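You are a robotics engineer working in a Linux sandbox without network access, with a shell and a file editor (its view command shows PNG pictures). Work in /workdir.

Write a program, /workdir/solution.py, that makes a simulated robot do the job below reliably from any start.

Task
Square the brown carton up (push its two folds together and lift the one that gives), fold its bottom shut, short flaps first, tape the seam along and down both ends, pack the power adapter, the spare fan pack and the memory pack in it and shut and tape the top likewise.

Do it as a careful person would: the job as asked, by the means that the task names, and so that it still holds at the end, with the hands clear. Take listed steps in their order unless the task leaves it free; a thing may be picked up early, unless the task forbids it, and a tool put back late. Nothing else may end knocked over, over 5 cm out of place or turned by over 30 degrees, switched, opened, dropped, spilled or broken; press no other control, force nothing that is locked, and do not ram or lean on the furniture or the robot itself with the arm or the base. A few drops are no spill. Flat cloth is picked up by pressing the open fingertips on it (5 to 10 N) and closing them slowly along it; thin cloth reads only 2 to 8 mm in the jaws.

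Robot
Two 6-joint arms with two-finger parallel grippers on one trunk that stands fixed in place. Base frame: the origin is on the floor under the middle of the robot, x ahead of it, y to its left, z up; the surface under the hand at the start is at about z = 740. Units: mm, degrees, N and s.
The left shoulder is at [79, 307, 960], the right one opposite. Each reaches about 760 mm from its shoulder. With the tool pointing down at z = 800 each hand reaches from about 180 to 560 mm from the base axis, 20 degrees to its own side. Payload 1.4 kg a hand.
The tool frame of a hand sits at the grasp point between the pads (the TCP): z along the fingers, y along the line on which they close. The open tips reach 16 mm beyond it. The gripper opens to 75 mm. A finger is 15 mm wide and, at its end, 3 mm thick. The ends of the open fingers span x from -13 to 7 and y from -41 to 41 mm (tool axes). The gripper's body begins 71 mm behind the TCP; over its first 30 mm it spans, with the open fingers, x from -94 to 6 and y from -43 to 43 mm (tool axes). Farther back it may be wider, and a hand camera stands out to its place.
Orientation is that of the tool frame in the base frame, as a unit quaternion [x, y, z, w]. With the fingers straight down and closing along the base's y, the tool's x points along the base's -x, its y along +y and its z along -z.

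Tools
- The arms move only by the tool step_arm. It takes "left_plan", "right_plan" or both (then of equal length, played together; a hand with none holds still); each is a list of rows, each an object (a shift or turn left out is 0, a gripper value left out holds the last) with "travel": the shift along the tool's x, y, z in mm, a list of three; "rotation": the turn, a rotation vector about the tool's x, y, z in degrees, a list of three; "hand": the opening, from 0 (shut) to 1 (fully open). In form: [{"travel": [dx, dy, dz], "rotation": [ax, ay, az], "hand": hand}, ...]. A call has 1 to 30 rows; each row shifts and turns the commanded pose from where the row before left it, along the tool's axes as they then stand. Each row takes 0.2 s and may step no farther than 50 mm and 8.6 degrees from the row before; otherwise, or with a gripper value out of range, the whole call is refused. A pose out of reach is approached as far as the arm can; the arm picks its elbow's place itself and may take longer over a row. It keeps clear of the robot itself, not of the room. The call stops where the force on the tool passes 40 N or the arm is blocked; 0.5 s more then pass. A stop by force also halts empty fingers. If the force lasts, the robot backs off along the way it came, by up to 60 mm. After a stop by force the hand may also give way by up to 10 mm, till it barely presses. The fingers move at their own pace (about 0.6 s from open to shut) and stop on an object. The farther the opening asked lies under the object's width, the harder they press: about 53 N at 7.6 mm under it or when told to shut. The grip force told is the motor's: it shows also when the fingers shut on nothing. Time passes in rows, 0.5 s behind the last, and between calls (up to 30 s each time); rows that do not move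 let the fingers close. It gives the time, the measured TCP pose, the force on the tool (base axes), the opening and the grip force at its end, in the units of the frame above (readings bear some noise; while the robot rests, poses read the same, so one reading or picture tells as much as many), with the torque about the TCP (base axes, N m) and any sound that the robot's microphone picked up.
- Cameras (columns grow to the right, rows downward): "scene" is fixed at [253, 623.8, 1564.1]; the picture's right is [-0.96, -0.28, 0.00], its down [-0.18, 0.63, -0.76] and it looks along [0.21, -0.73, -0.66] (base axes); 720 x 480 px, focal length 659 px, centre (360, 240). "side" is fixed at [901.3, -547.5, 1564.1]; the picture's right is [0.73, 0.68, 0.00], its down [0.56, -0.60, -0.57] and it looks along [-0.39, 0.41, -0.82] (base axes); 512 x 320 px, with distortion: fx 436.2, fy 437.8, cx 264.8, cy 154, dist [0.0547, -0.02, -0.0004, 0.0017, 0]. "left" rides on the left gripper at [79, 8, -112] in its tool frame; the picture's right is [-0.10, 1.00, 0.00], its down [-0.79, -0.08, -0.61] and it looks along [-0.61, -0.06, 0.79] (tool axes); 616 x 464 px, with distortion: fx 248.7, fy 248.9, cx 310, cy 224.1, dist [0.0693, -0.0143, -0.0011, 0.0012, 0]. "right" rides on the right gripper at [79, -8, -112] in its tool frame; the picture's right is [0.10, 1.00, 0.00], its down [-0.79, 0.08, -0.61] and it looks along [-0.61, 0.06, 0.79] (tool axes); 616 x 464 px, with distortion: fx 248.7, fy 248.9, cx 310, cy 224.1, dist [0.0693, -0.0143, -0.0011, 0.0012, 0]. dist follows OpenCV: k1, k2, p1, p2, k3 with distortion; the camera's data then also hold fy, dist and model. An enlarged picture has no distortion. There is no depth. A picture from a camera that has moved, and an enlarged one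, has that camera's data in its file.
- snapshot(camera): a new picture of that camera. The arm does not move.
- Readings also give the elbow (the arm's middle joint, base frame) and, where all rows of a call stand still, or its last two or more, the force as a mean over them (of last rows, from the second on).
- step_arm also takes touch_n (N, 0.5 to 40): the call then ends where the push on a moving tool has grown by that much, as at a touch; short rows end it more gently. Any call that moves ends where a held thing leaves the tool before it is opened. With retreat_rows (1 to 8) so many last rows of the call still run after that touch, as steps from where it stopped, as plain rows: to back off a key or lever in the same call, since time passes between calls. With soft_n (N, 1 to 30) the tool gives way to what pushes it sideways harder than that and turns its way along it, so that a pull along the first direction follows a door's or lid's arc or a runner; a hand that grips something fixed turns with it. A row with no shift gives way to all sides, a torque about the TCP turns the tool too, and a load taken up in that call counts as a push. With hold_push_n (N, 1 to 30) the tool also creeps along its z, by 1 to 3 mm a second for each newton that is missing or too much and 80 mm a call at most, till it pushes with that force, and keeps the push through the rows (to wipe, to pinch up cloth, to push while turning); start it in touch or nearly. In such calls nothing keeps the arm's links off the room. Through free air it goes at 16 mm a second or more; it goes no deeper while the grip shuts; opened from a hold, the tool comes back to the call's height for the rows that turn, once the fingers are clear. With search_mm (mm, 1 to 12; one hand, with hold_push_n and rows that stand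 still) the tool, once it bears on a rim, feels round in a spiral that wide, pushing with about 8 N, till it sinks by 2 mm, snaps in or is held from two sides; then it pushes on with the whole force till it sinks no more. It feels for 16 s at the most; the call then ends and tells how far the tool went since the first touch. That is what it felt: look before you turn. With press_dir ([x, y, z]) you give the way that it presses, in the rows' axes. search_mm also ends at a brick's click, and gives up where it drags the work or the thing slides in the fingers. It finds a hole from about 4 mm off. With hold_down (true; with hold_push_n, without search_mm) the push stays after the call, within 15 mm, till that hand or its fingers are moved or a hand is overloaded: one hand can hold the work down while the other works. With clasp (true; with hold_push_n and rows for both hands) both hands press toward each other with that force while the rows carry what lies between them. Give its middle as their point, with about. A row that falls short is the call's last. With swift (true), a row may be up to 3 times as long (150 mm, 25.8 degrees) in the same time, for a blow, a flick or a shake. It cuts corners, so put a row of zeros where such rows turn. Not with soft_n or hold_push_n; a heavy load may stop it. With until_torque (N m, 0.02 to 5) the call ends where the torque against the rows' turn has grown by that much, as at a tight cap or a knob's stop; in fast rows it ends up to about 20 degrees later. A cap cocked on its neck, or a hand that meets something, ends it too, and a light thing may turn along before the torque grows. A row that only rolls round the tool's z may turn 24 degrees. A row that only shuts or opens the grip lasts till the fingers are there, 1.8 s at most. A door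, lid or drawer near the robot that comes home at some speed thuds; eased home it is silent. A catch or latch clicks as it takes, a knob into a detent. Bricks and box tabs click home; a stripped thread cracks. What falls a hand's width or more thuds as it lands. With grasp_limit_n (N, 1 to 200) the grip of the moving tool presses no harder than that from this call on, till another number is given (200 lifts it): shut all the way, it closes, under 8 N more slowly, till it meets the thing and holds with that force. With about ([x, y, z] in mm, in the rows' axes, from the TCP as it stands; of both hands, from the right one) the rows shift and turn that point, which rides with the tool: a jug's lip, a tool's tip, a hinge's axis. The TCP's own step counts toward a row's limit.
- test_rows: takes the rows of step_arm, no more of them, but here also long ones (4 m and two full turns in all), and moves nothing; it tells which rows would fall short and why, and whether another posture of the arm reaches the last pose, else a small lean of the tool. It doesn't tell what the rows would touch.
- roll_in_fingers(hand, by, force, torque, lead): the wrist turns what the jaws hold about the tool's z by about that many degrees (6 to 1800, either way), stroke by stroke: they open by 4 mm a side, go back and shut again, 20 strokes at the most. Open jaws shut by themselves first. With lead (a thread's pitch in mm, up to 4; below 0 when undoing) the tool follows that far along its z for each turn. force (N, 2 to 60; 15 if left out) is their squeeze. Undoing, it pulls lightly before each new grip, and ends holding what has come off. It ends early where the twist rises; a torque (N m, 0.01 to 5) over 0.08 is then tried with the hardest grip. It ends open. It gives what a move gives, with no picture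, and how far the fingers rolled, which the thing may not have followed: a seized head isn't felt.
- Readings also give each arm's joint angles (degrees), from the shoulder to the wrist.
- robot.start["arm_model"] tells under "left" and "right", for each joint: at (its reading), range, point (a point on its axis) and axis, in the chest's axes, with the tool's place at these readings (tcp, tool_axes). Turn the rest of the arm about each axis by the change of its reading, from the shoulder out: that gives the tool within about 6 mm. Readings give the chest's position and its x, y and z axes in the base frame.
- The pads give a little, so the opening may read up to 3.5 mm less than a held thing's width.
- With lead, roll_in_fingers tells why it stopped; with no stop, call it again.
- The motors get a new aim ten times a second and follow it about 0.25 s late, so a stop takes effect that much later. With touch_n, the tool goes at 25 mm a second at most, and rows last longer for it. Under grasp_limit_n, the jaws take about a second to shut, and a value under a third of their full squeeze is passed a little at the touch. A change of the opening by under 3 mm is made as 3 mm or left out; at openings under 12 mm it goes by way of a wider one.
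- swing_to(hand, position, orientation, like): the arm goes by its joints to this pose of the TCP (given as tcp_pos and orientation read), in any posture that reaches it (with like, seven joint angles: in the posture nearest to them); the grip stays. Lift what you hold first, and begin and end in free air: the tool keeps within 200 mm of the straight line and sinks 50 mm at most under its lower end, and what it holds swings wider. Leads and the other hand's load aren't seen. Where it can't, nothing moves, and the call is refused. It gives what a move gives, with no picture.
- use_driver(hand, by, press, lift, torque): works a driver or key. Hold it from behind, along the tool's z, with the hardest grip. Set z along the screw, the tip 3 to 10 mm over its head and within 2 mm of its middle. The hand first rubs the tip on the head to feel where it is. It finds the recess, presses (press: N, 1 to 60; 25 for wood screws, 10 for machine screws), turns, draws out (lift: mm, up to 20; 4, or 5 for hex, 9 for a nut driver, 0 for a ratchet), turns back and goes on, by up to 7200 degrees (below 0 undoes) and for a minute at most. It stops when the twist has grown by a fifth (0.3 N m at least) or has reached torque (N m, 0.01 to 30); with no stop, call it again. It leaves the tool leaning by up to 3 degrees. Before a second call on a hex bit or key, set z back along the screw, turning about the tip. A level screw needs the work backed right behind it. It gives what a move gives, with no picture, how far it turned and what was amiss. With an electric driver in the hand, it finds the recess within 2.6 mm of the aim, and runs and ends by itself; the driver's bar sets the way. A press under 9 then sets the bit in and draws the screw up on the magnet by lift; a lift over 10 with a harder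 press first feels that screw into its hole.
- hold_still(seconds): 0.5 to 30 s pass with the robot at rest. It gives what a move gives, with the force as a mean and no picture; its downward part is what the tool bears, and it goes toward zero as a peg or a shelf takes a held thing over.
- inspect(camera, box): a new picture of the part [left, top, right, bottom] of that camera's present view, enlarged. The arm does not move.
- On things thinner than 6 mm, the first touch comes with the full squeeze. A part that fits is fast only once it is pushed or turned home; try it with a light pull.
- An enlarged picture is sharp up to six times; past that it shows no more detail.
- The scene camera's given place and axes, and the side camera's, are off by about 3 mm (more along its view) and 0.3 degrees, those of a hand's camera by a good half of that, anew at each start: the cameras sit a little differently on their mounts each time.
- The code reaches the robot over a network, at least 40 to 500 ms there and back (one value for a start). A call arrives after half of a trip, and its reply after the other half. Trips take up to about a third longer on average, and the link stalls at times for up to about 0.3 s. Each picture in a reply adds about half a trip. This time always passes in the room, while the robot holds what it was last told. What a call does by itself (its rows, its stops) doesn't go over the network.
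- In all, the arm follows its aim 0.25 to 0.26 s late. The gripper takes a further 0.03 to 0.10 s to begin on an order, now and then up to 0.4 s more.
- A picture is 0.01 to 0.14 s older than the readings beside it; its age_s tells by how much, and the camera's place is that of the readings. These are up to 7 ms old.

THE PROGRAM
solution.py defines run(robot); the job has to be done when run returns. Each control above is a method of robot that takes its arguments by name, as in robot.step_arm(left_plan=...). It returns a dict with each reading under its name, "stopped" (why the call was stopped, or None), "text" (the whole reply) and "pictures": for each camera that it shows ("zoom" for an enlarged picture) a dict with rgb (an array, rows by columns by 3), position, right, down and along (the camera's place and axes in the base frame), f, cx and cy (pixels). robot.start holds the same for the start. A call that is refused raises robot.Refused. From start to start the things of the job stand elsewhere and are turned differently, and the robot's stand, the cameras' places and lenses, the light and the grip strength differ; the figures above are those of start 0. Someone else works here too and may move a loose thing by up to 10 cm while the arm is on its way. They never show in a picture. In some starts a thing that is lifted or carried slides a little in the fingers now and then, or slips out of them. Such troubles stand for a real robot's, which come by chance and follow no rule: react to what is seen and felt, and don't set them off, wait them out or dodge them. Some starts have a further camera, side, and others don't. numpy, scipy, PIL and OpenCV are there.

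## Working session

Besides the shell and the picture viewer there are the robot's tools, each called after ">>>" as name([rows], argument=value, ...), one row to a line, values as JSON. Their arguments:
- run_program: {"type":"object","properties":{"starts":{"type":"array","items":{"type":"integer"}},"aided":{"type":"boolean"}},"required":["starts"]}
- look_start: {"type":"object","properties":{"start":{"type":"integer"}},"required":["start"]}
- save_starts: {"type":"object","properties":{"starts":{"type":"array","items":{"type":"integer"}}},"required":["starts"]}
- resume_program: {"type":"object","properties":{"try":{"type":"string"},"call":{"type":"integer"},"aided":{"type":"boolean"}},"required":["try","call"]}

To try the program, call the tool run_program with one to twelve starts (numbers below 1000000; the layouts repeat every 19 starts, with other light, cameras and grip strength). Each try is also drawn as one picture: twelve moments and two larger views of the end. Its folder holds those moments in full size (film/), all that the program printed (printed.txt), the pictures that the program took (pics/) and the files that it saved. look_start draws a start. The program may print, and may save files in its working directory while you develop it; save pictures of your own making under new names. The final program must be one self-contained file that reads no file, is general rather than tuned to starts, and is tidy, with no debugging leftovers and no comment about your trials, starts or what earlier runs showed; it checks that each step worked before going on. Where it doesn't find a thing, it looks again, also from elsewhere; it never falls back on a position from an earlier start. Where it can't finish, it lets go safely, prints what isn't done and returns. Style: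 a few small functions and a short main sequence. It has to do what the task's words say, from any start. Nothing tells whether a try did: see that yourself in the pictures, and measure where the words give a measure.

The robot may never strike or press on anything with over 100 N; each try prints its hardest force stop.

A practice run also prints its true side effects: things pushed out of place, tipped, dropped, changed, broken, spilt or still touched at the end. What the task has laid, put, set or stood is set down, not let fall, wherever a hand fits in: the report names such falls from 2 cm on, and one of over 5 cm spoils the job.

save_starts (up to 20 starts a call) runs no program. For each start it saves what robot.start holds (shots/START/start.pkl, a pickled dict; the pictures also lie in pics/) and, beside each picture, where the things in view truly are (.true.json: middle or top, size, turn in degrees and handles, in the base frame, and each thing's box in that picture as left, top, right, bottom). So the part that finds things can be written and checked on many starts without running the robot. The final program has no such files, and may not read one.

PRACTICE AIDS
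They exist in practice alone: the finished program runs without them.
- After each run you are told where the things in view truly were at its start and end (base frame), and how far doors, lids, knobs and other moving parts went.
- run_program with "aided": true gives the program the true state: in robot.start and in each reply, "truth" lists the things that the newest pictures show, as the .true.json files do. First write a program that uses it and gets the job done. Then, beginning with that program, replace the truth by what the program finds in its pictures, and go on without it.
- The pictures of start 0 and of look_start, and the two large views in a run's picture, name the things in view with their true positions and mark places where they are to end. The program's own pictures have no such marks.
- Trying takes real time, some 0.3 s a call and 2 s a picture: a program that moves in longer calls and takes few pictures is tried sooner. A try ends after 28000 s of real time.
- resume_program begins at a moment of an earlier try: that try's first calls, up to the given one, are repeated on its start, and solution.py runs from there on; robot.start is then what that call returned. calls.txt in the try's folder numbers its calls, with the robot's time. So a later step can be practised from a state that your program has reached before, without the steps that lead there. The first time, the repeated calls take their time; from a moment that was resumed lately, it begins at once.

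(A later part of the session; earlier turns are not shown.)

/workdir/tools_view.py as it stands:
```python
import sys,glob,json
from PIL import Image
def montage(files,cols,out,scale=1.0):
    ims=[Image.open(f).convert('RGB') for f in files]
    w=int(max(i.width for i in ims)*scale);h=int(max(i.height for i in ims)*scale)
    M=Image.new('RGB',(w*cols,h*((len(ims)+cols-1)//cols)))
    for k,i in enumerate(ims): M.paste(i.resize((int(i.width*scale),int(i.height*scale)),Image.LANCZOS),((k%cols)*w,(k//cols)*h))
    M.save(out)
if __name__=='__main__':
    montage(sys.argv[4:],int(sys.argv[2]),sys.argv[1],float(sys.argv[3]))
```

View /workdir/v/a.png

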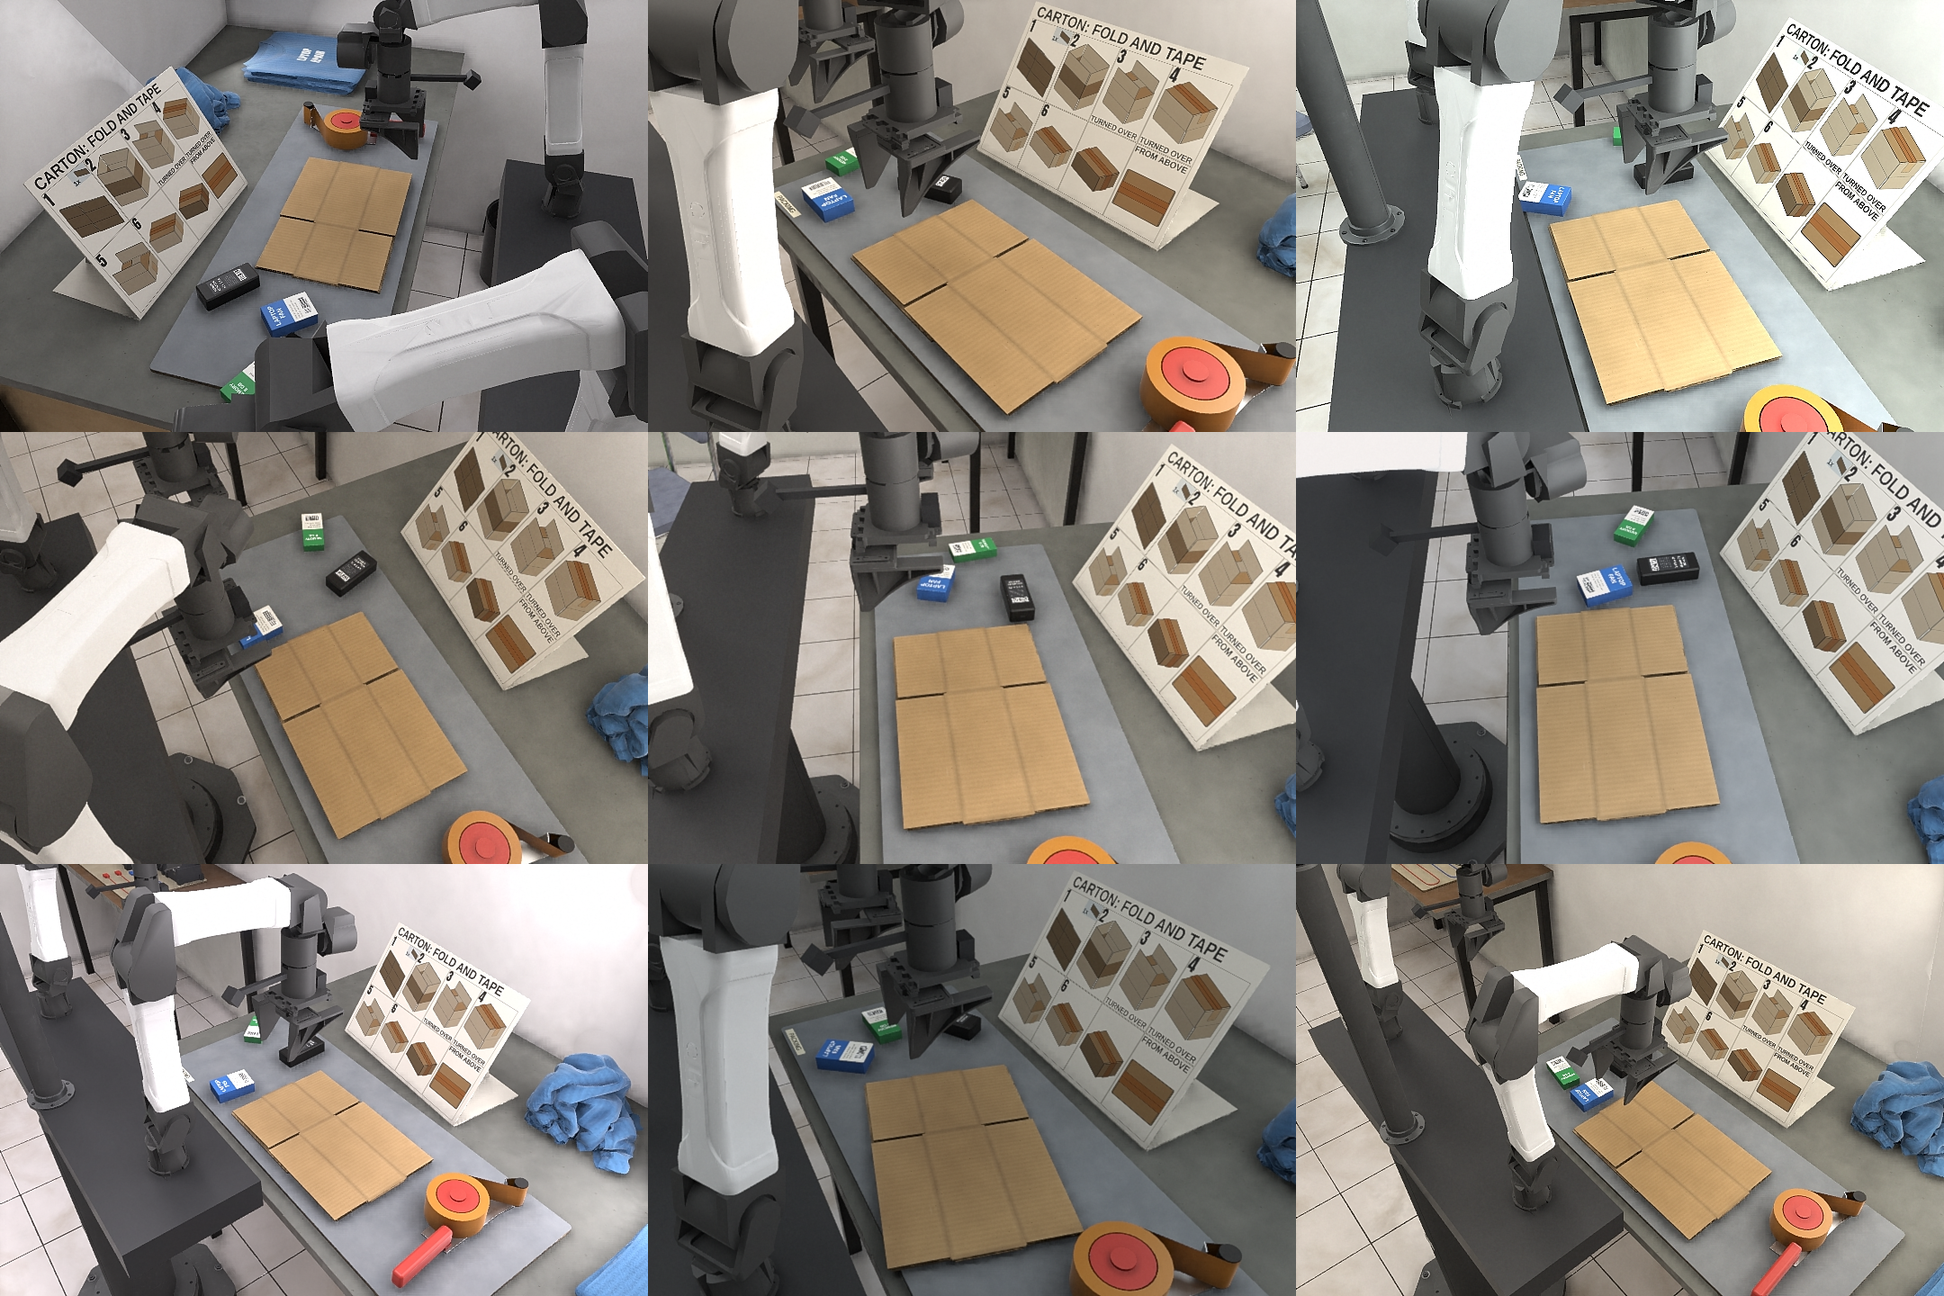

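View /workdir/v/b.png

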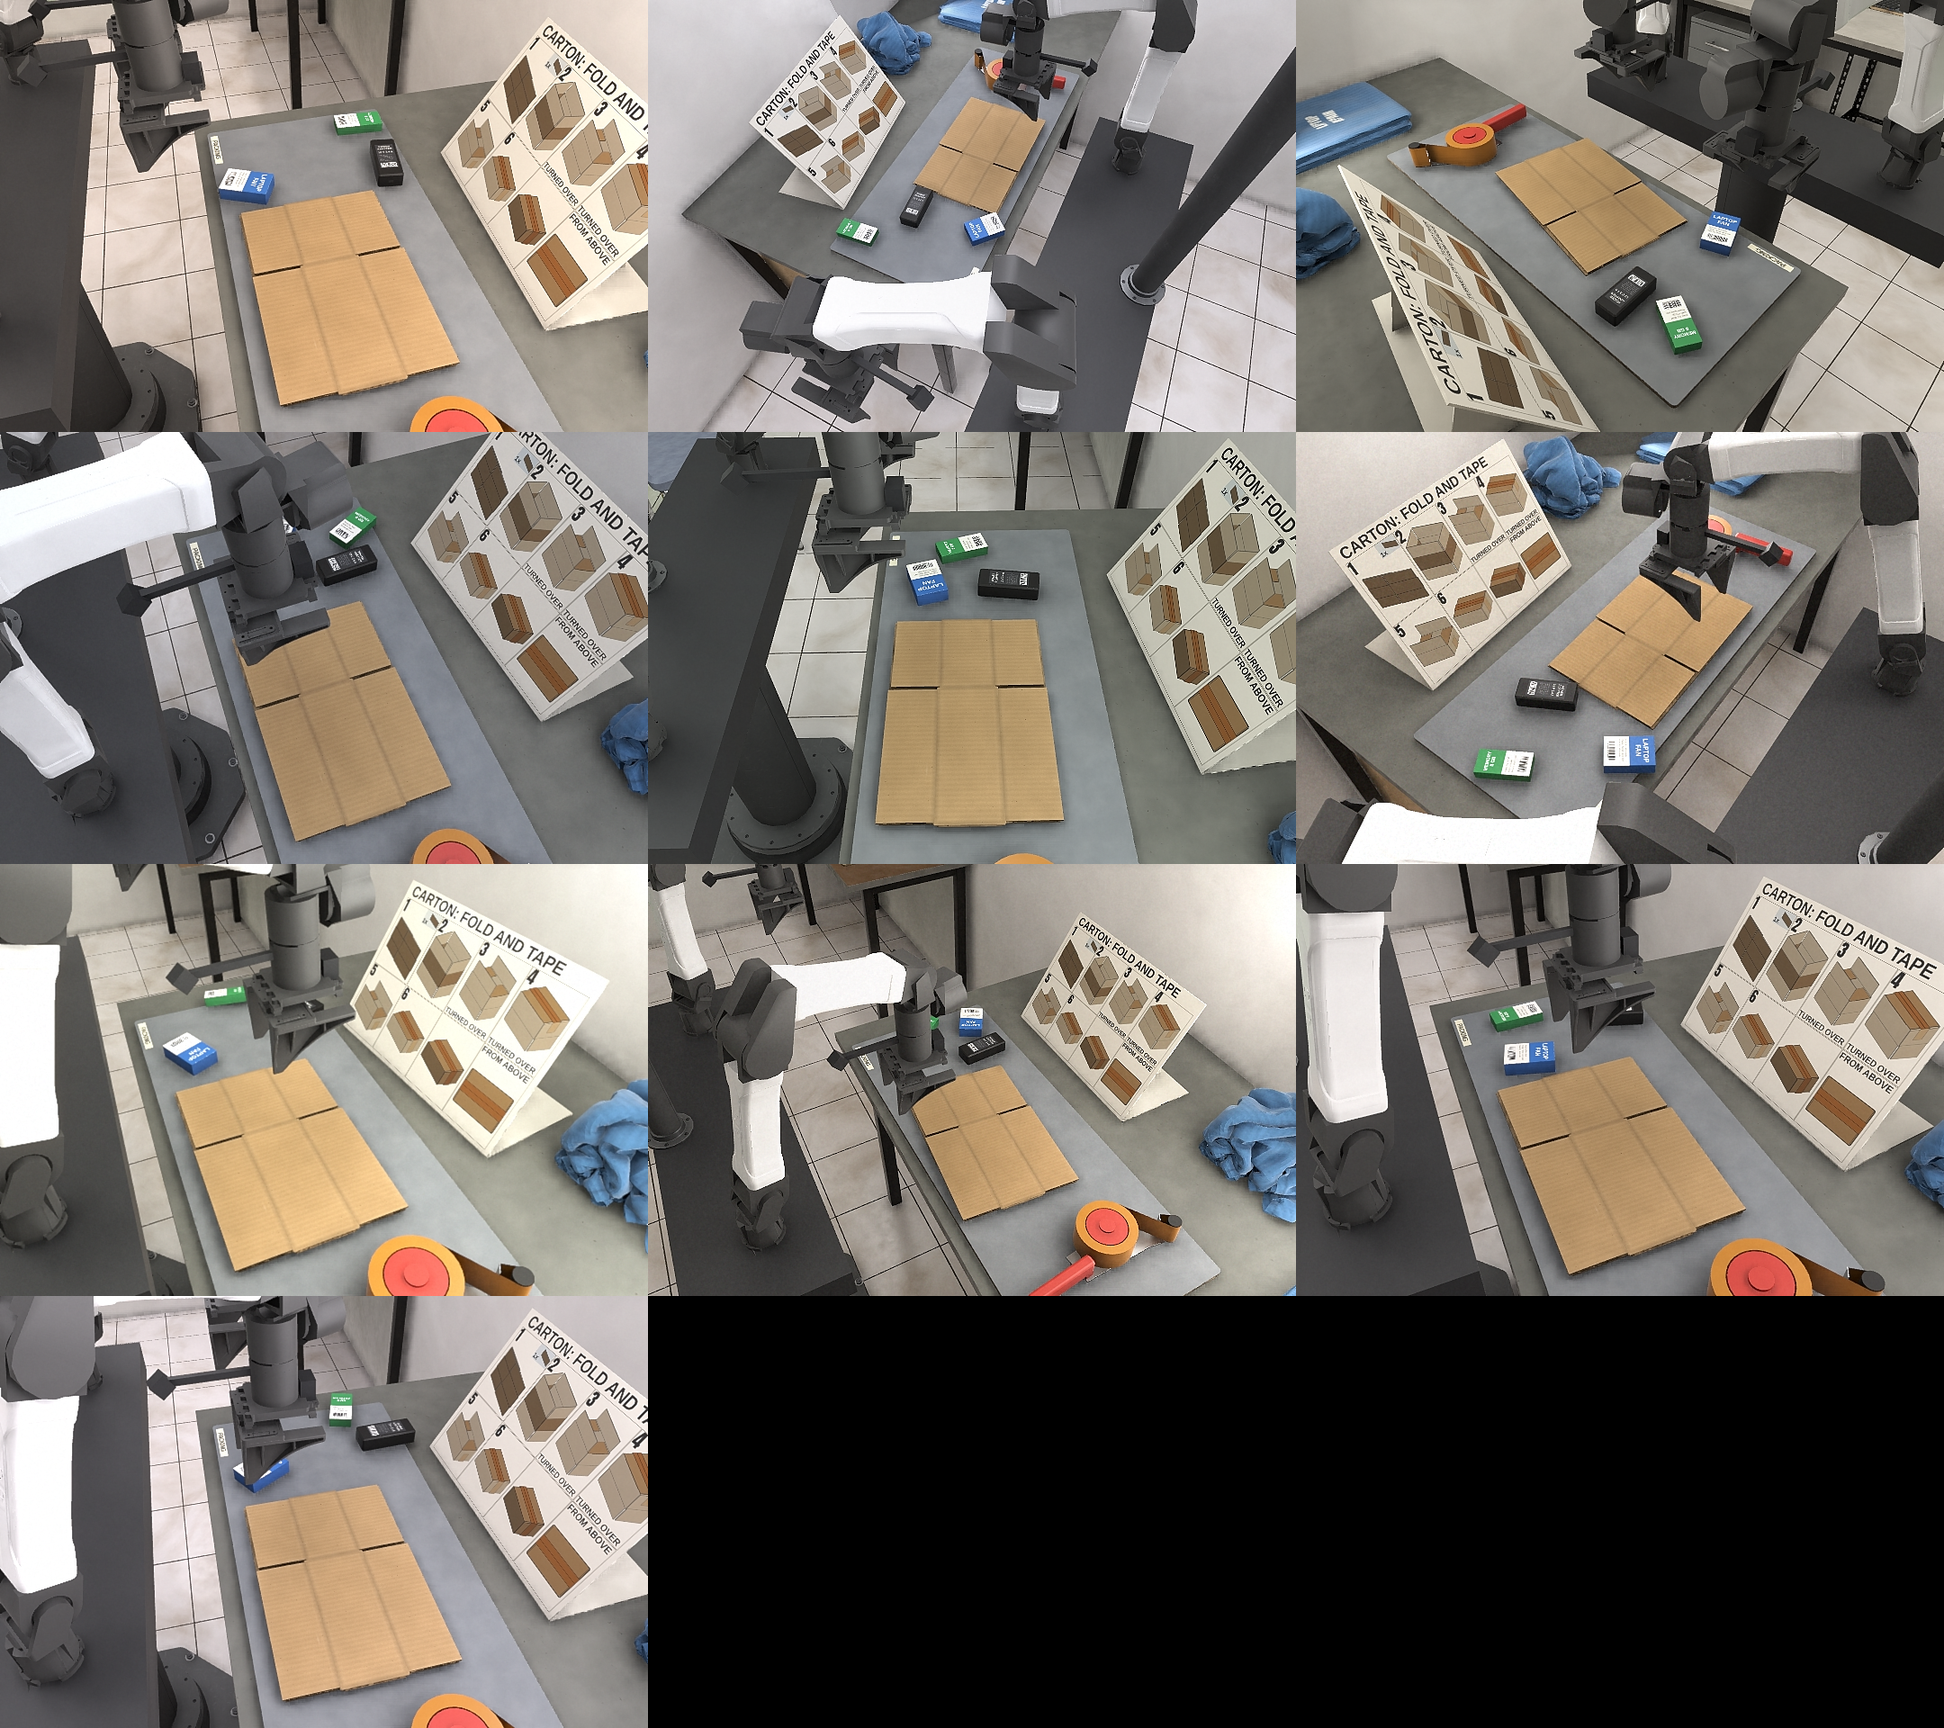

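```bash
cd /workdir; cat > solution.py <<'E'
import numpy as np, json
from PIL import Image
def run(robot):
    print(json.dumps(robot.start.get('truth')))
    print([m for m in dir(robot) if not m.startswith('_')])
    for name,box in [('card',[380,50,620,300]),('gun',[420,330,660,480]),('carton',[240,200,500,410])]:
        r=robot.inspect(camera='scene',box=box)
        print(r['text'])
        Image.fromarray(r['pictures']['zoom']['rgb']).save(name+'.png')
    r=robot.snapshot(camera='side'); print(r['text'])
    r=robot.step_arm(right_plan=[{'travel':[0,-20,0]}]*10)
    print(r['text']); print(r.keys(), r['pictures'].keys())
    print(json.dumps(r.get('truth')))
E
```

```text
(no output)
```

>>> run_program(starts=[6], aided=true)

```text
start 6: the program ran to its end; ended at 7 s after 5 calls; force stops 0; side effects: none; picture: runs/002_start6/film.png
truly, at the start (base frame, mm): brown carton middle [380.0, -255.0, 750.0], turned -90.0 degrees; power adapter middle [502.0, -68.0, 763.0], turned -87.0 degrees; brown carton inside top [340.0, -255.0, 826.0], turned -90.0 degrees; spare fan pack middle [301.0, -81.0, 761.0], turned 83.0 degrees; memory pack middle [468.0, 81.0, 758.0], turned -47.0 degrees; brown carton back bottom flap middle [296.0, -405.0, 759.0], turned to 0.0 degrees (shut 90.0, open 0.0); brown carton front bottom flap middle [296.0, -255.0, 750.0], turned to 0.0 degrees (shut 90.0, open 0.0); brown carton left bottom flap middle [300.0, -220.0, 756.0], turned to 0.0 degrees (shut 90.0, open 0.0); brown carton back wall middle [380.0, -405.0, 759.0], turned to 178.0 degrees (shut 90.0, open 0.0); brown carton right bottom flap middle [300.0, -440.0, 752.0], turned to -0.0 degrees (shut 90.0, open 0.0); brown carton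 left wall middle [380.0, -220.0, 756.0], turned to 2.0 degrees (shut 90.0, open 0.0); grey work board middle [410.0, -330.0, 744.0], turned -90.0 degrees; brown carton right wall middle [380.0, -440.0, 752.0], turned to 2.0 degrees (shut 90.0, open 0.0); brown carton back top flap middle [464.0, -405.0, 759.0], turned to 0.0 degrees (shut 90.0, open 0.0); brown carton front top flap middle [464.0, -255.0, 750.0], turned to 0.0 degrees (shut 90.0, open 0.0); brown carton left top flap middle [460.0, -220.0, 756.0], turned to 0.0 degrees (shut 90.0, open 0.0)
truly, at the end (base frame, mm): brown carton middle [380.0, -255.0, 750.0], turned -90.0 degrees; power adapter middle [502.0, -68.0, 763.0], turned -87.0 degrees; brown carton inside top [340.0, -255.0, 826.0], turned -90.0 degrees; spare fan pack middle [301.0, -81.0, 761.0], turned 83.0 degrees; memory pack middle [468.0, 81.0, 758.0], turned -47.0 degrees; brown carton right bottom flap middle [300.0, -440.0, 752.0], turned to -0.0 degrees (shut 90.0, open 0.0); brown carton back bottom flap middle [296.0, -405.0, 759.0], turned to 0.0 degrees (shut 90.0, open 0.0); brown carton right wall middle [380.0, -440.0, 752.0], turned to 2.0 degrees (shut 90.0, open 0.0); brown carton back wall middle [380.0, -405.0, 759.0], turned to 178.0 degrees (shut 90.0, open 0.0); red tape gun middle [406.0, -638.0, 777.0], turned 6.0 degrees; brown carton right top flap middle [460.0, -440.0, 752.0], turned to -0.0 degrees (shut 90.0, open 0.0); brown carton back top flap middle [464.0, -405.0, 759.0], turned to 0.0 degrees (shut 90.0, open 0.0); grey work board middle [410.0, -330.0, 744.0], turned -90.0 degrees; brown carton front bottom flap middle [296.0, -255.0, 750.0], turned to 0.0 degrees (shut 90.0, open 0.0); brown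 carton left bottom flap middle [300.0, -220.0, 756.0], turned to 0.0 degrees (shut 90.0, open 0.0); brown carton left wall middle [380.0, -220.0, 756.0], turned to 2.0 degrees (shut 90.0, open 0.0)
truly, parts that move: brown carton back bottom flap turns from 90 (shut) to 0 (open) degrees: 0 at the start, 0 to 0 on the way, 0 at the end; brown carton front bottom flap turns from 90 (shut) to 0 (open) degrees: 0 at the start, 0 to 0 on the way, 0 at the end; brown carton left bottom flap turns from 90 (shut) to 0 (open) degrees: 0 at the start, 0 to 0 on the way, 0 at the end; brown carton back wall turns from 90 (shut) to 0 (open) degrees: 178 at the start, 178 to 178 on the way, 178 at the end; brown carton right bottom flap turns from 90 (shut) to 0 (open) degrees: -0 at the start, -0 to -0 on the way, -0 at the end; brown carton left wall turns from 90 (shut) to 0 (open) degrees: 2 at the start, 2 to 2 on the way, 2 at the end; brown carton right wall turns from 90 (shut) to 0 (open) degrees: 2 at the start, 2 to 2 on the way, 2 at the end; brown carton back top flap turns from 90 (shut) to 0 (open) degrees: 0 at the start, 0 to 0 on the way, 0 at the end
0, -81.0, 761.0], "size": [56.0, 85.0, 26.0], "yaw": 83.0, "tilt": 0, "foot_top_z": [748.0, 774.0]}, {"name": "memory pack", "centre": [468.0, 81.0, 758.0], "size": [44.0, 92.0, 20.0], "yaw": -47.0, "tilt": 0, "foot_top_z": [748.0, 768.0]}, {"name": "brown carton right bottom flap", "centre": [300.0, -440.0, 752.0], "handles": [[270.0, -416.0, 752.0]], "moves": "turns", "axis": [0.0, 1.0, -0.03], "pivot": [338.0, -440.0, 752.0], "now": -0.0, "shut_open": [90.0, 0.0]}, {"name": "brown carton back bottom flap", "centre": [296.0, -405.0, 759.0], "handles": [[267.0, -440.0, 759.0]], "moves": "turns", "axis": [0.0, -1.0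, 0.0], "pivot": [335.0, -405.0, 759.0], "now": 0.0, "shut_open": [90.0, 0.0]}, {"name": "brown carton right wall", "centre": [380.0, -440.0, 752.0], "moves": "turns", "axis": [-1.0, 0.0, 0.0], "pivot": [380.0, -365.0, 751.0], "now": 2.0, "shut_open": [90.0, 0.0]}, {"name": "brown carton back wall", "centre": [380.0, -405.0, 759.0], "moves": "turns", "axis": [-1.0, 0.0, 0.0], "pivot": [380.0, -515.0, 757.0], "now": 178.0, "shut_open": [90.0, 0.0]}, {"name": "red tape gun", "centre": [406.0, -638.0, 777.0], "size": [307.0, 125.0, 58.0], "yaw": 6.0, "tilt": 0, "foot_top_z": [748.0, 806.0], "handles": [[315.0, -665.0, 777.0]]}, {"name": "brown carton right top flap", "centre": [460.0, -440.0, 752.0], "handles": [[490.0, -440.0, 752.0]], "moves": "turns", "axis": [0.0, -1.0, 0.03], "pivot": [422.0, -440.0, 752.0], "now": -0.0, "shut_open": [90.0, 0.0]}, {"name": "brown carton back top flap", "centre": [464.0, -405.0, 759.0], "handles": [[494.0, -405.0, 759.0]], "moves": "turns", "axis": [0.0, 1.0, 0.0], "pivot": [426.0, -405.0, 759.0], "now": 0.0, "shut_open": [90.0, 0.0]}, {"name": "grey work board", "centre": [410.0, -330.0, 744.0], "size": [880.0, 360.0, 8.0], "yaw": -90.0, "tilt": 0, "foot_top_z": [740.0, 748.0]}, {"name": "brown carton front bottom flap", "centre": [296.0, -255.0, 750.0], "handles": [[266.0, -219.0, 750.0]], "moves": "turns", "axis": [0.0, 1.0, 0.0], "pivot": [334.0, -255.0, 750.0], "now": 0.0, "shut_open": [90.0, 0.0]}, {"name": "brown carton left bottom flap", "centre": [300.0, -220.0, 756.0], "handles": [[270.0, -244.0, 757.0]], "moves": "turns", "axis": [0.0, -1.0, 0.03], "pivot": [338.0, -220.0, 756.0], "now": 0.0, "shut_open": [90.0, 0.0]}, {"name": "brown carton left wall", "centre": [380.0, -220.0, 756.0], "moves": "turns", "axis": [-1.0, 0.0, 0.0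], "pivot": [380.0, -295.0, 757.0], "now": 2.0, "shut_open": [90.0, 0.0]}]
```

```bash
cd /workdir; ls -R runs/002_start6 | head -50; cat runs/002_start6/calls.txt; cut -c1-400 runs/002_start6/printed.txt | tail -50; python3 tools_view.py v/a.png 2 1 runs/002_start6/{card,gun,carton}.png
```

```text
runs/002_start6:
calls.txt
card.png
carton.png
film
film.png
gun.png
pics
printed.txt
solution.py

runs/002_start6/film:
00_0s.png
01_0s.png
02_0s.png
03_6s.png
04_6s.png
05_6s.png
06_6s.png
07_6s.png
08_6s.png
09_7s.png
10_7s.png
11_7s.png

runs/002_start6/pics:
000_left.json
000_left.png
000_right.json
000_right.png
000_scene.json
000_scene.png
000_side.json
000_side.png
001_zoom.json
001_zoom.png
002_zoom.json
002_zoom.png
003_zoom.json
003_zoom.png
004_side.json
004_side.png
1 0.5 s inspect
2 1.3 s inspect
3 2.3 s inspect
4 3.2 s snapshot
5 6.4 s step_arm
[{"name": "brown carton", "centre": [380.0, -255.0, 750.0], "size": [220.0, 91.0, 4.0], "yaw": -90.0, "tilt": 0, "foot_top_z": [748.0, 751.0]}, {"name": "power adapter", "centre": [502.0, -68.0, 763.0], "size": [46.0, 108.0, 30.0], "yaw": -87.0, "tilt": 0, "foot_top_z": [748.0, 778.0]}, {"name": "brown carton inside", "top": [340.0, -255.0, 826.0], "size": [208.0, 138.0], "yaw": -90.0}, {"name": "
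['Refused', 'start']
1.92 times; it has an f, cx and cy of its own
3.00 times; it has an f, cx and cy of its own
2.29 times; it has an f, cx and cy of its own
taken
time: 6.4
left_tcp_pos: [309.9, 368.2, 959.2]
left_orientation: [0.0, 1.0, 0.004, -0.004]
left_wrist_force: [-0.3, -0.2, -0.3]
left_torque: [0.0, 0.0, -0.03]
left_gripper_width: 74.9
left_grip_force: 0.1
left_joint angles: [-12.7, 6.9, 0.0, 102.1, 71.4, 90.6, -12.7]
left_elbow: [111.2, 311.1, 1221.9]
right_tcp_pos: [283.9, -523.9, 1023.5]
right_orientation: [-0.003, 1.0, -0.01, 0.008]
right_wrist_force: [0.4, -0.9, 0.3]
right_torque: [-0.07, -0.03, -0.03]
right_gripper_width: 74.9
right_grip_force: 0.0
right_joint angles: [-39.7, 16.7, 0.0, 75.2, 86.6, 90.3, -40.1]
right_elbow: [134.0, -361.0, 1212.8]
right joints allow a turn about the tool's z of: [0.0, -70.0]
chest position: [0.1, 0.1, 960.0]
chest axes: [[1.0, 0.0, 0.0], [0.0, 1.0, 0.0], [0.0, 0.0, 1.0]]
dict_keys(['stopped', 'text', 'time', 'left_tcp_pos', 'left_orientation', 'left_wrist_force', 'left_torque', 'left_gripper_width', 'left_grip_force', 'left_joint angles', 'left_elbow', 'right_tcp_pos', 'right_orientation', 'right_wrist_force', 'right_torque', 'right_gripper_width', 'right_grip_force', 'right_joint angles', 'right_elbow', "right joints allow a turn about the tool's z of", 'chest po
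[{"name": "brown carton", "centre": [380.0, -255.0, 750.0], "size": [220.0, 91.0, 4.0], "yaw": -90.0, "tilt": 0, "foot_top_z": [748.0, 751.0]}, {"name": "power adapter", "centre": [502.0, -68.0, 763.0], "size": [46.0, 108.0, 30.0], "yaw": -87.0, "tilt": 0, "foot_top_z": [748.0, 778.0]}, {"name": "brown carton inside", "top": [340.0, -255.0, 826.0], "size": [208.0, 138.0], "yaw": -90.0}, {"name": "
```

View /workdir/v/a.png

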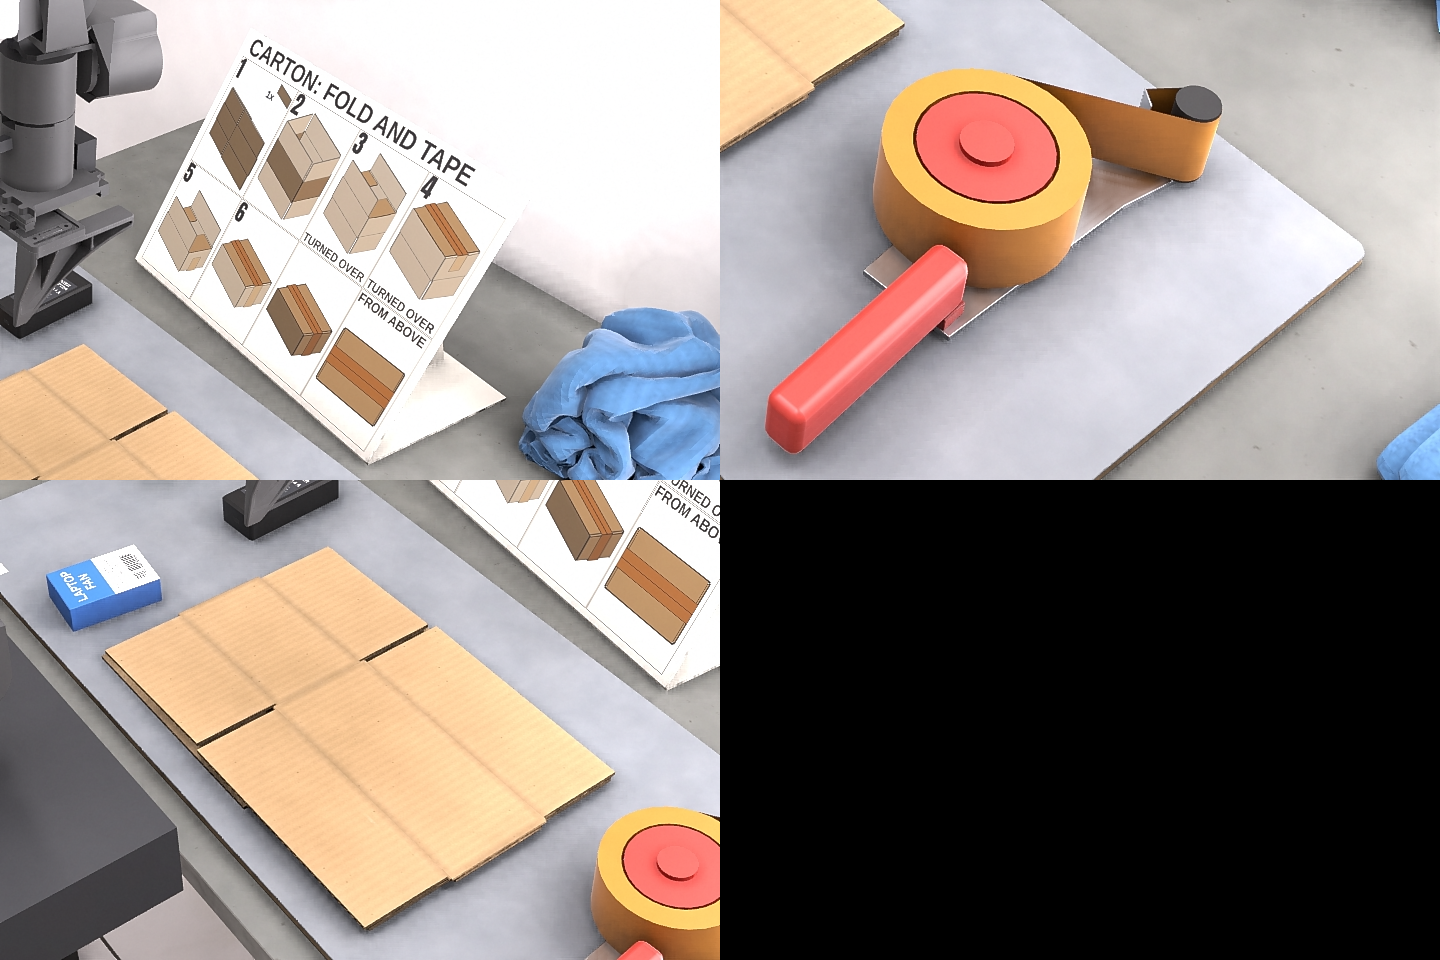

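```bash
cd /workdir; python3 -c "
import numpy,scipy,cv2,sys;print(sys.version,numpy.__version__,scipy.__version__,cv2.__version__)"; pip list 2>/dev/null | head -40; grep -n "dict_keys" runs/002_start6/printed.txt | cut -c380-900
python3 - <<'E'
import pickle,numpy as np
for s in (0,1,6):
    d=pickle.load(open(f'/workdir/shots/{s}/start.pkl','rb'))
    for h in ('left','right'):
        m=d['arm_model'][h]; P=np.array(m['point']);A=np.array(m['axis']);q=np.array(m['at'])
        from scipy.spatial.transform import Rotation as R
        # bring to zero
        P=P.copy();A=A.copy();tcp=np.array(m['tcp']);ax=np.array(m['tool_axes'])
        for i in range(7):
            if i==2: continue
            r=R.from_rotvec(A[i]/np.linalg.norm(A[i])*np.radians(-q[i]+(90 if i==5 else 0)))
            P[i+1:]=P[i]+r.apply(P[i+1:]-P[i]);A[i+1:]=r.apply(A[i+1:]);tcp=P[i]+r.apply(tcp-P[i]);ax=r.apply(ax)
        print(s,h,np.round(P,1).tolist(),np.round(A,3).tolist(),np.round(tcp,1),np.round(ax,3).tolist())
E
```

```text
3.13.15 (main, Aug  5 2026, 12:25:43) [GCC 15.3.0] 2.3.5 1.16.1 4.12.0
 tool's z of", 'chest position', 'chest axes', 'truth', 'pictures']) dict_keys([])
0 left [[60.0, 300.0, -40.9], [80.0, 300.0, 0.0], [80.0, 300.0, 0.0], [80.0, 299.9, 264.0], [20.1, 300.0, 509.0], [-19.4, 300.0, 583.0], [20.1, 300.0, 618.3]] [[0.0, 0.0, -1.0], [-0.0, 1.0, 0.0], [0.0, 0.0, 0.0], [-0.0, 1.0, -0.0], [-0.0, 1.0, -0.0], [-1.0, -0.0, 0.0], [-0.0, 0.0, -1.0]] [ 64.  300.  749.2] [[1.0, 0.0, -0.0], [-0.0, 1.0, 0.0], [0.0, -0.0, 1.0]]
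0 right [[60.0, -300.0, -40.9], [80.0, -299.9, -0.0], [80.0, -299.9, -0.0], [80.0, -300.0, 264.0], [20.0, -300.0, 509.1], [-19.4, -300.0, 583.2], [20.1, -299.9, 618.4]] [[0.0, 0.0, 1.0], [-0.0, 1.0, 0.0], [0.0, 0.0, 0.0], [-0.0, 1.0, -0.0], [-0.0, 1.0, -0.0], [1.0, 0.0, -0.0], [0.0, 0.0, 1.0]] [  64.1 -300.   749.5] [[1.0, 0.0, -0.0], [0.0, 1.0, 0.0], [0.0, 0.0, 1.0]]
1 left [[60.0, 300.0, -40.9], [80.0, 300.0, -0.0], [80.0, 300.0, -0.0], [80.0, 299.9, 264.0], [20.0, 299.9, 509.0], [-19.5, 300.0, 583.1], [20.0, 300.0, 618.3]] [[0.0, 0.0, -1.0], [0.0, 1.0, 0.0], [0.0, 0.0, 0.0], [0.0, 1.0, 0.0], [0.0, 1.0, 0.0], [-1.0, 0.0, -0.0], [-0.0, -0.0, -1.0]] [ 64.  300.  749.4] [[1.0, 0.0, -0.0], [-0.0, 1.0, -0.0], [0.0, 0.0, 1.0]]
1 right [[60.0, -300.0, -40.9], [80.0, -300.0, 0.0], [80.0, -300.0, 0.0], [80.0, -299.9, 264.0], [20.1, -300.0, 509.0], [-19.4, -300.0, 583.0], [20.1, -300.0, 618.3]] [[0.0, 0.0, 1.0], [0.0, 1.0, 0.0], [0.0, 0.0, 0.0], [0.0, 1.0, -0.0], [0.0, 1.0, 0.0], [1.0, -0.0, -0.0], [0.0, -0.0, 1.0]] [  64.1 -300.   749.2] [[1.0, -0.0, -0.0], [0.0, 1.0, 0.0], [0.0, -0.0, 1.0]]
6 left [[60.0, 300.0, -40.9], [80.0, 300.0, 0.0], [80.0, 300.0, 0.0], [80.0, 299.9, 264.0], [20.0, 300.0, 509.1], [-19.5, 300.0, 583.1], [19.9, 300.0, 618.4]] [[0.0, 0.0, -1.0], [0.0, 1.0, 0.0], [0.0, 0.0, 0.0], [0.0, 1.0, -0.0], [0.0, 1.0, -0.0], [-1.0, 0.0, -0.0], [0.0, 0.0, -1.0]] [ 64.  300.  749.3] [[1.0, -0.0, -0.0], [0.0, 1.0, 0.0], [-0.0, -0.0, 1.0]]
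6 right [[60.0, -300.0, -40.9], [80.0, -300.0, 0.0], [80.0, -300.0, 0.0], [80.0, -300.0, 264.0], [20.0, -300.0, 508.9], [-19.5, -300.0, 582.9], [20.0, -300.0, 618.2]] [[0.0, 0.0, 1.0], [-0.0, 1.0, 0.0], [0.0, 0.0, 0.0], [-0.0, 1.0, 0.0], [-0.0, 1.0, 0.0], [1.0, 0.0, -0.0], [0.0, -0.0, 1.0]] [  64.  -300.1  749.2] [[1.0, 0.0, -0.0], [-0.0, 1.0, 0.0], [0.0, -0.0, 1.0]]
```

>>> save_starts(starts=[19,20,21,22,23,24,25,26,27,28,29,30,31,32,33,34,35,36,37,38])

```text
shots/19: start.pkl, pics/000_scene.true.json, pics/000_right.true.json, pics/000_left.true.json, pics/000_side.true.json
shots/20: start.pkl, pics/000_scene.true.json, pics/000_right.true.json, pics/000_left.true.json, pics/000_side.true.json
shots/21: start.pkl, pics/000_scene.true.json, pics/000_right.true.json, pics/000_left.true.json, pics/000_side.true.json
shots/22: start.pkl, pics/000_scene.true.json, pics/000_right.true.json, pics/000_left.true.json, pics/000_side.true.json
shots/23: start.pkl, pics/000_scene.true.json, pics/000_right.true.json, pics/000_left.true.json, pics/000_side.true.json
shots/24: start.pkl, pics/000_scene.true.json, pics/000_right.true.json, pics/000_left.true.json, pics/000_side.true.json
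shots/25: start.pkl, pics/000_scene.true.json, pics/000_right.true.json, pics/000_left.true.json, pics/000_side.true.json
shots/26: start.pkl, pics/000_scene.true.json, pics/000_right.true.json, pics/000_left.true.json, pics/000_side.true.json
shots/27: start.pkl, pics/000_scene.true.json, pics/000_right.true.json, pics/000_left.true.json, pics/000_side.true.json
shots/28: start.pkl, pics/000_scene.true.json, pics/000_right.true.json, pics/000_left.true.json, pics/000_side.true.json
shots/29: start.pkl, pics/000_scene.true.json, pics/000_right.true.json, pics/000_left.true.json, pics/000_side.true.json
shots/30: start.pkl, pics/000_scene.true.json, pics/000_right.true.json, pics/000_left.true.json, pics/000_side.true.json
shots/31: start.pkl, pics/000_scene.true.json, pics/000_right.true.json, pics/000_left.true.json, pics/000_side.true.json
shots/32: start.pkl, pics/000_scene.true.json, pics/000_right.true.json, pics/000_left.true.json, pics/000_side.true.json
shots/33: start.pkl, pics/000_scene.true.json, pics/000_right.true.json, pics/000_left.true.json, pics/000_side.true.json
shots/34: start.pkl, pics/000_scene.true.json, pics/000_right.true.json, pics/000_left.true.json, pics/000_side.true.json
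shots/35: start.pkl, pics/000_scene.true.json, pics/000_right.true.json, pics/000_left.true.json, pics/000_side.true.json
shots/36: start.pkl, pics/000_scene.true.json, pics/000_right.true.json, pics/000_left.true.json, pics/000_side.true.json
shots/37: start.pkl, pics/000_scene.true.json, pics/000_right.true.json, pics/000_left.true.json, pics/000_side.true.json
shots/38: start.pkl, pics/000_scene.true.json, pics/000_right.true.json, pics/000_left.true.json, pics/000_side.true.json
```

```bash
cd /workdir; python3 - <<'E'
import json,pickle,glob
for s in range(19,39):
    T={}
    for f in glob.glob(f'shots/{s}/pics/*.true.json'):
        for t in json.load(open(f))['things']: T[t['name']]=t
    d=pickle.load(open(f'shots/{s}/start.pkl','rb'))
    g=lambda n:(T[n]['centre'],T[n]['yaw']) if n in T else None
    print(s,s%19,d['pictures']['scene']['position'],round(d['pictures']['scene']['f']),d['pictures']['side']['position'], g('brown carton'),g('grey work board'),g('red tape gun'))
E
python3 tools_view.py v/a.png 4 0.9 shots/{1,2,3,4,5,6,7,8,9,10,11,12,13,14,15,16}/pics/000_side.png
```

```text
19 0 [ 292.5  633.  1566.3] 659 [-180.1  830.1 2227.1] ([474.0, -205.0, 750.0], -90.0) ([504.0, -280.0, 744.0], -90.0) ([501.0, -589.0, 777.0], 6.0)
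20 1 [ 618.3  439.3 1568. ] 571 [ 126.6 -734.1 1841.1] ([430.0, -105.0, 750.0], -90.0) ([460.0, -180.0, 744.0], -90.0) ([456.0, -488.0, 777.0], 6.0)
21 2 [  87.4 -683.6 1338.3] 612 [-499.4  695.3 2088.6] ([330.0, -55.0, 750.0], -90.0) ([360.0, -130.0, 744.0], -90.0) None
22 3 [ 127.7 -589.5 1406.4] 619 [ 750.   443.2 1565.7] ([475.0, -74.0, 750.0], -90.0) ([506.0, -149.0, 744.0], -90.0) None
23 4 [  16.2  453.9 1618.4] 480 [ 870.4  492.6 1579.8] ([430.0, -105.0, 750.0], -90.0) ([460.0, -180.0, 744.0], -90.0) ([456.0, -488.0, 777.0], 6.0)
24 5 [ 489.6 -723.3 1404.6] 621 [ 967.6  416.4 1404.6] ([468.0, -107.0, 750.0], -90.0) ([499.0, -182.0, 744.0], -90.0) None
25 6 [  -12.8 -1043.5  1679.9] 659 [ 671.  -769.2 1474.6] None ([410.0, -330.0, 744.0], -90.0) None
26 7 [  92.1 -547.5 1513.5] 659 [ 869.7 -299.8 1513.5] ([391.0, -60.0, 750.0], -105.0) ([402.0, -121.0, 744.0], -90.0) None
27 8 [ 264.6 -853.7 1427.5] 642 [ 619.8  206.1 1554.6] ([380.0, -255.0, 750.0], -90.0) ([410.0, -330.0, 744.0], -90.0) None
28 9 [ -84.7 -848.1 1701.2] 659 [ 640.1 -754.7 1491. ] ([526.0, -183.0, 750.0], -90.0) ([556.0, -258.0, 744.0], -90.0) None
29 10 [  22.6  417.3 1625. ] 500 [ 395.7 -793.1 1451. ] ([430.0, -205.0, 750.0], -90.0) ([460.0, -280.0, 744.0], -90.0) None
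30 11 [ 262.8  653.9 1573. ] 659 [ 123.3 1159.2 2109.5] ([426.0, -93.0, 750.0], -99.0) ([460.0, -180.0, 744.0], -90.0) ([456.0, -488.0, 777.0], 6.0)
31 12 [ 394.1 -825.1 1368.8] 645 [ 665.1  394.9 1531. ] ([420.0, -173.0, 750.0], -90.0) ([449.0, -248.0, 744.0], -90.0) None
32 13 [ 355.9 -649.1 1505.7] 632 [ 180.6  470.5 1671.2] ([468.0, -108.0, 750.0], -90.0) ([497.0, -183.0, 744.0], -90.0) None
33 14 [  41.6 -974.7 1587.1] 659 [ 686.8 -748.2 1389.4] ([480.0, -155.0, 750.0], -90.0) ([510.0, -230.0, 744.0], -90.0) None
34 15 [ 283.3 -643.3 1539.9] 657 [ 667.2  559.3 1611.9] ([375.0, -129.0, 750.0], -90.0) ([405.0, -204.0, 744.0], -90.0) None
35 16 [ 245.1  618.4 1604. ] 659 [  25.6 1089.7 2144.5] ([529.0, -128.0, 750.0], -95.0) ([554.0, -230.0, 744.0], -89.0) ([554.0, -539.0, 777.0], 7.0)
36 17 [ 193.9 -603.3 1589.6] 657 [ -43.4  352.6 1668.1] ([380.0, -155.0, 750.0], -90.0) ([410.0, -230.0, 744.0], -90.0) None
37 18 [ 332.  -678.8 1467.2] 640 [-137.1 -941.4 2137.3] ([430.0, -105.0, 750.0], -90.0) ([460.0, -180.0, 744.0], -90.0) None
38 0 [ 313.   648.1 1556.3] 659 [-103.7 -907.1 1671.4] ([474.0, -205.0, 750.0], -90.0) ([504.0, -280.0, 744.0], -90.0) None
```

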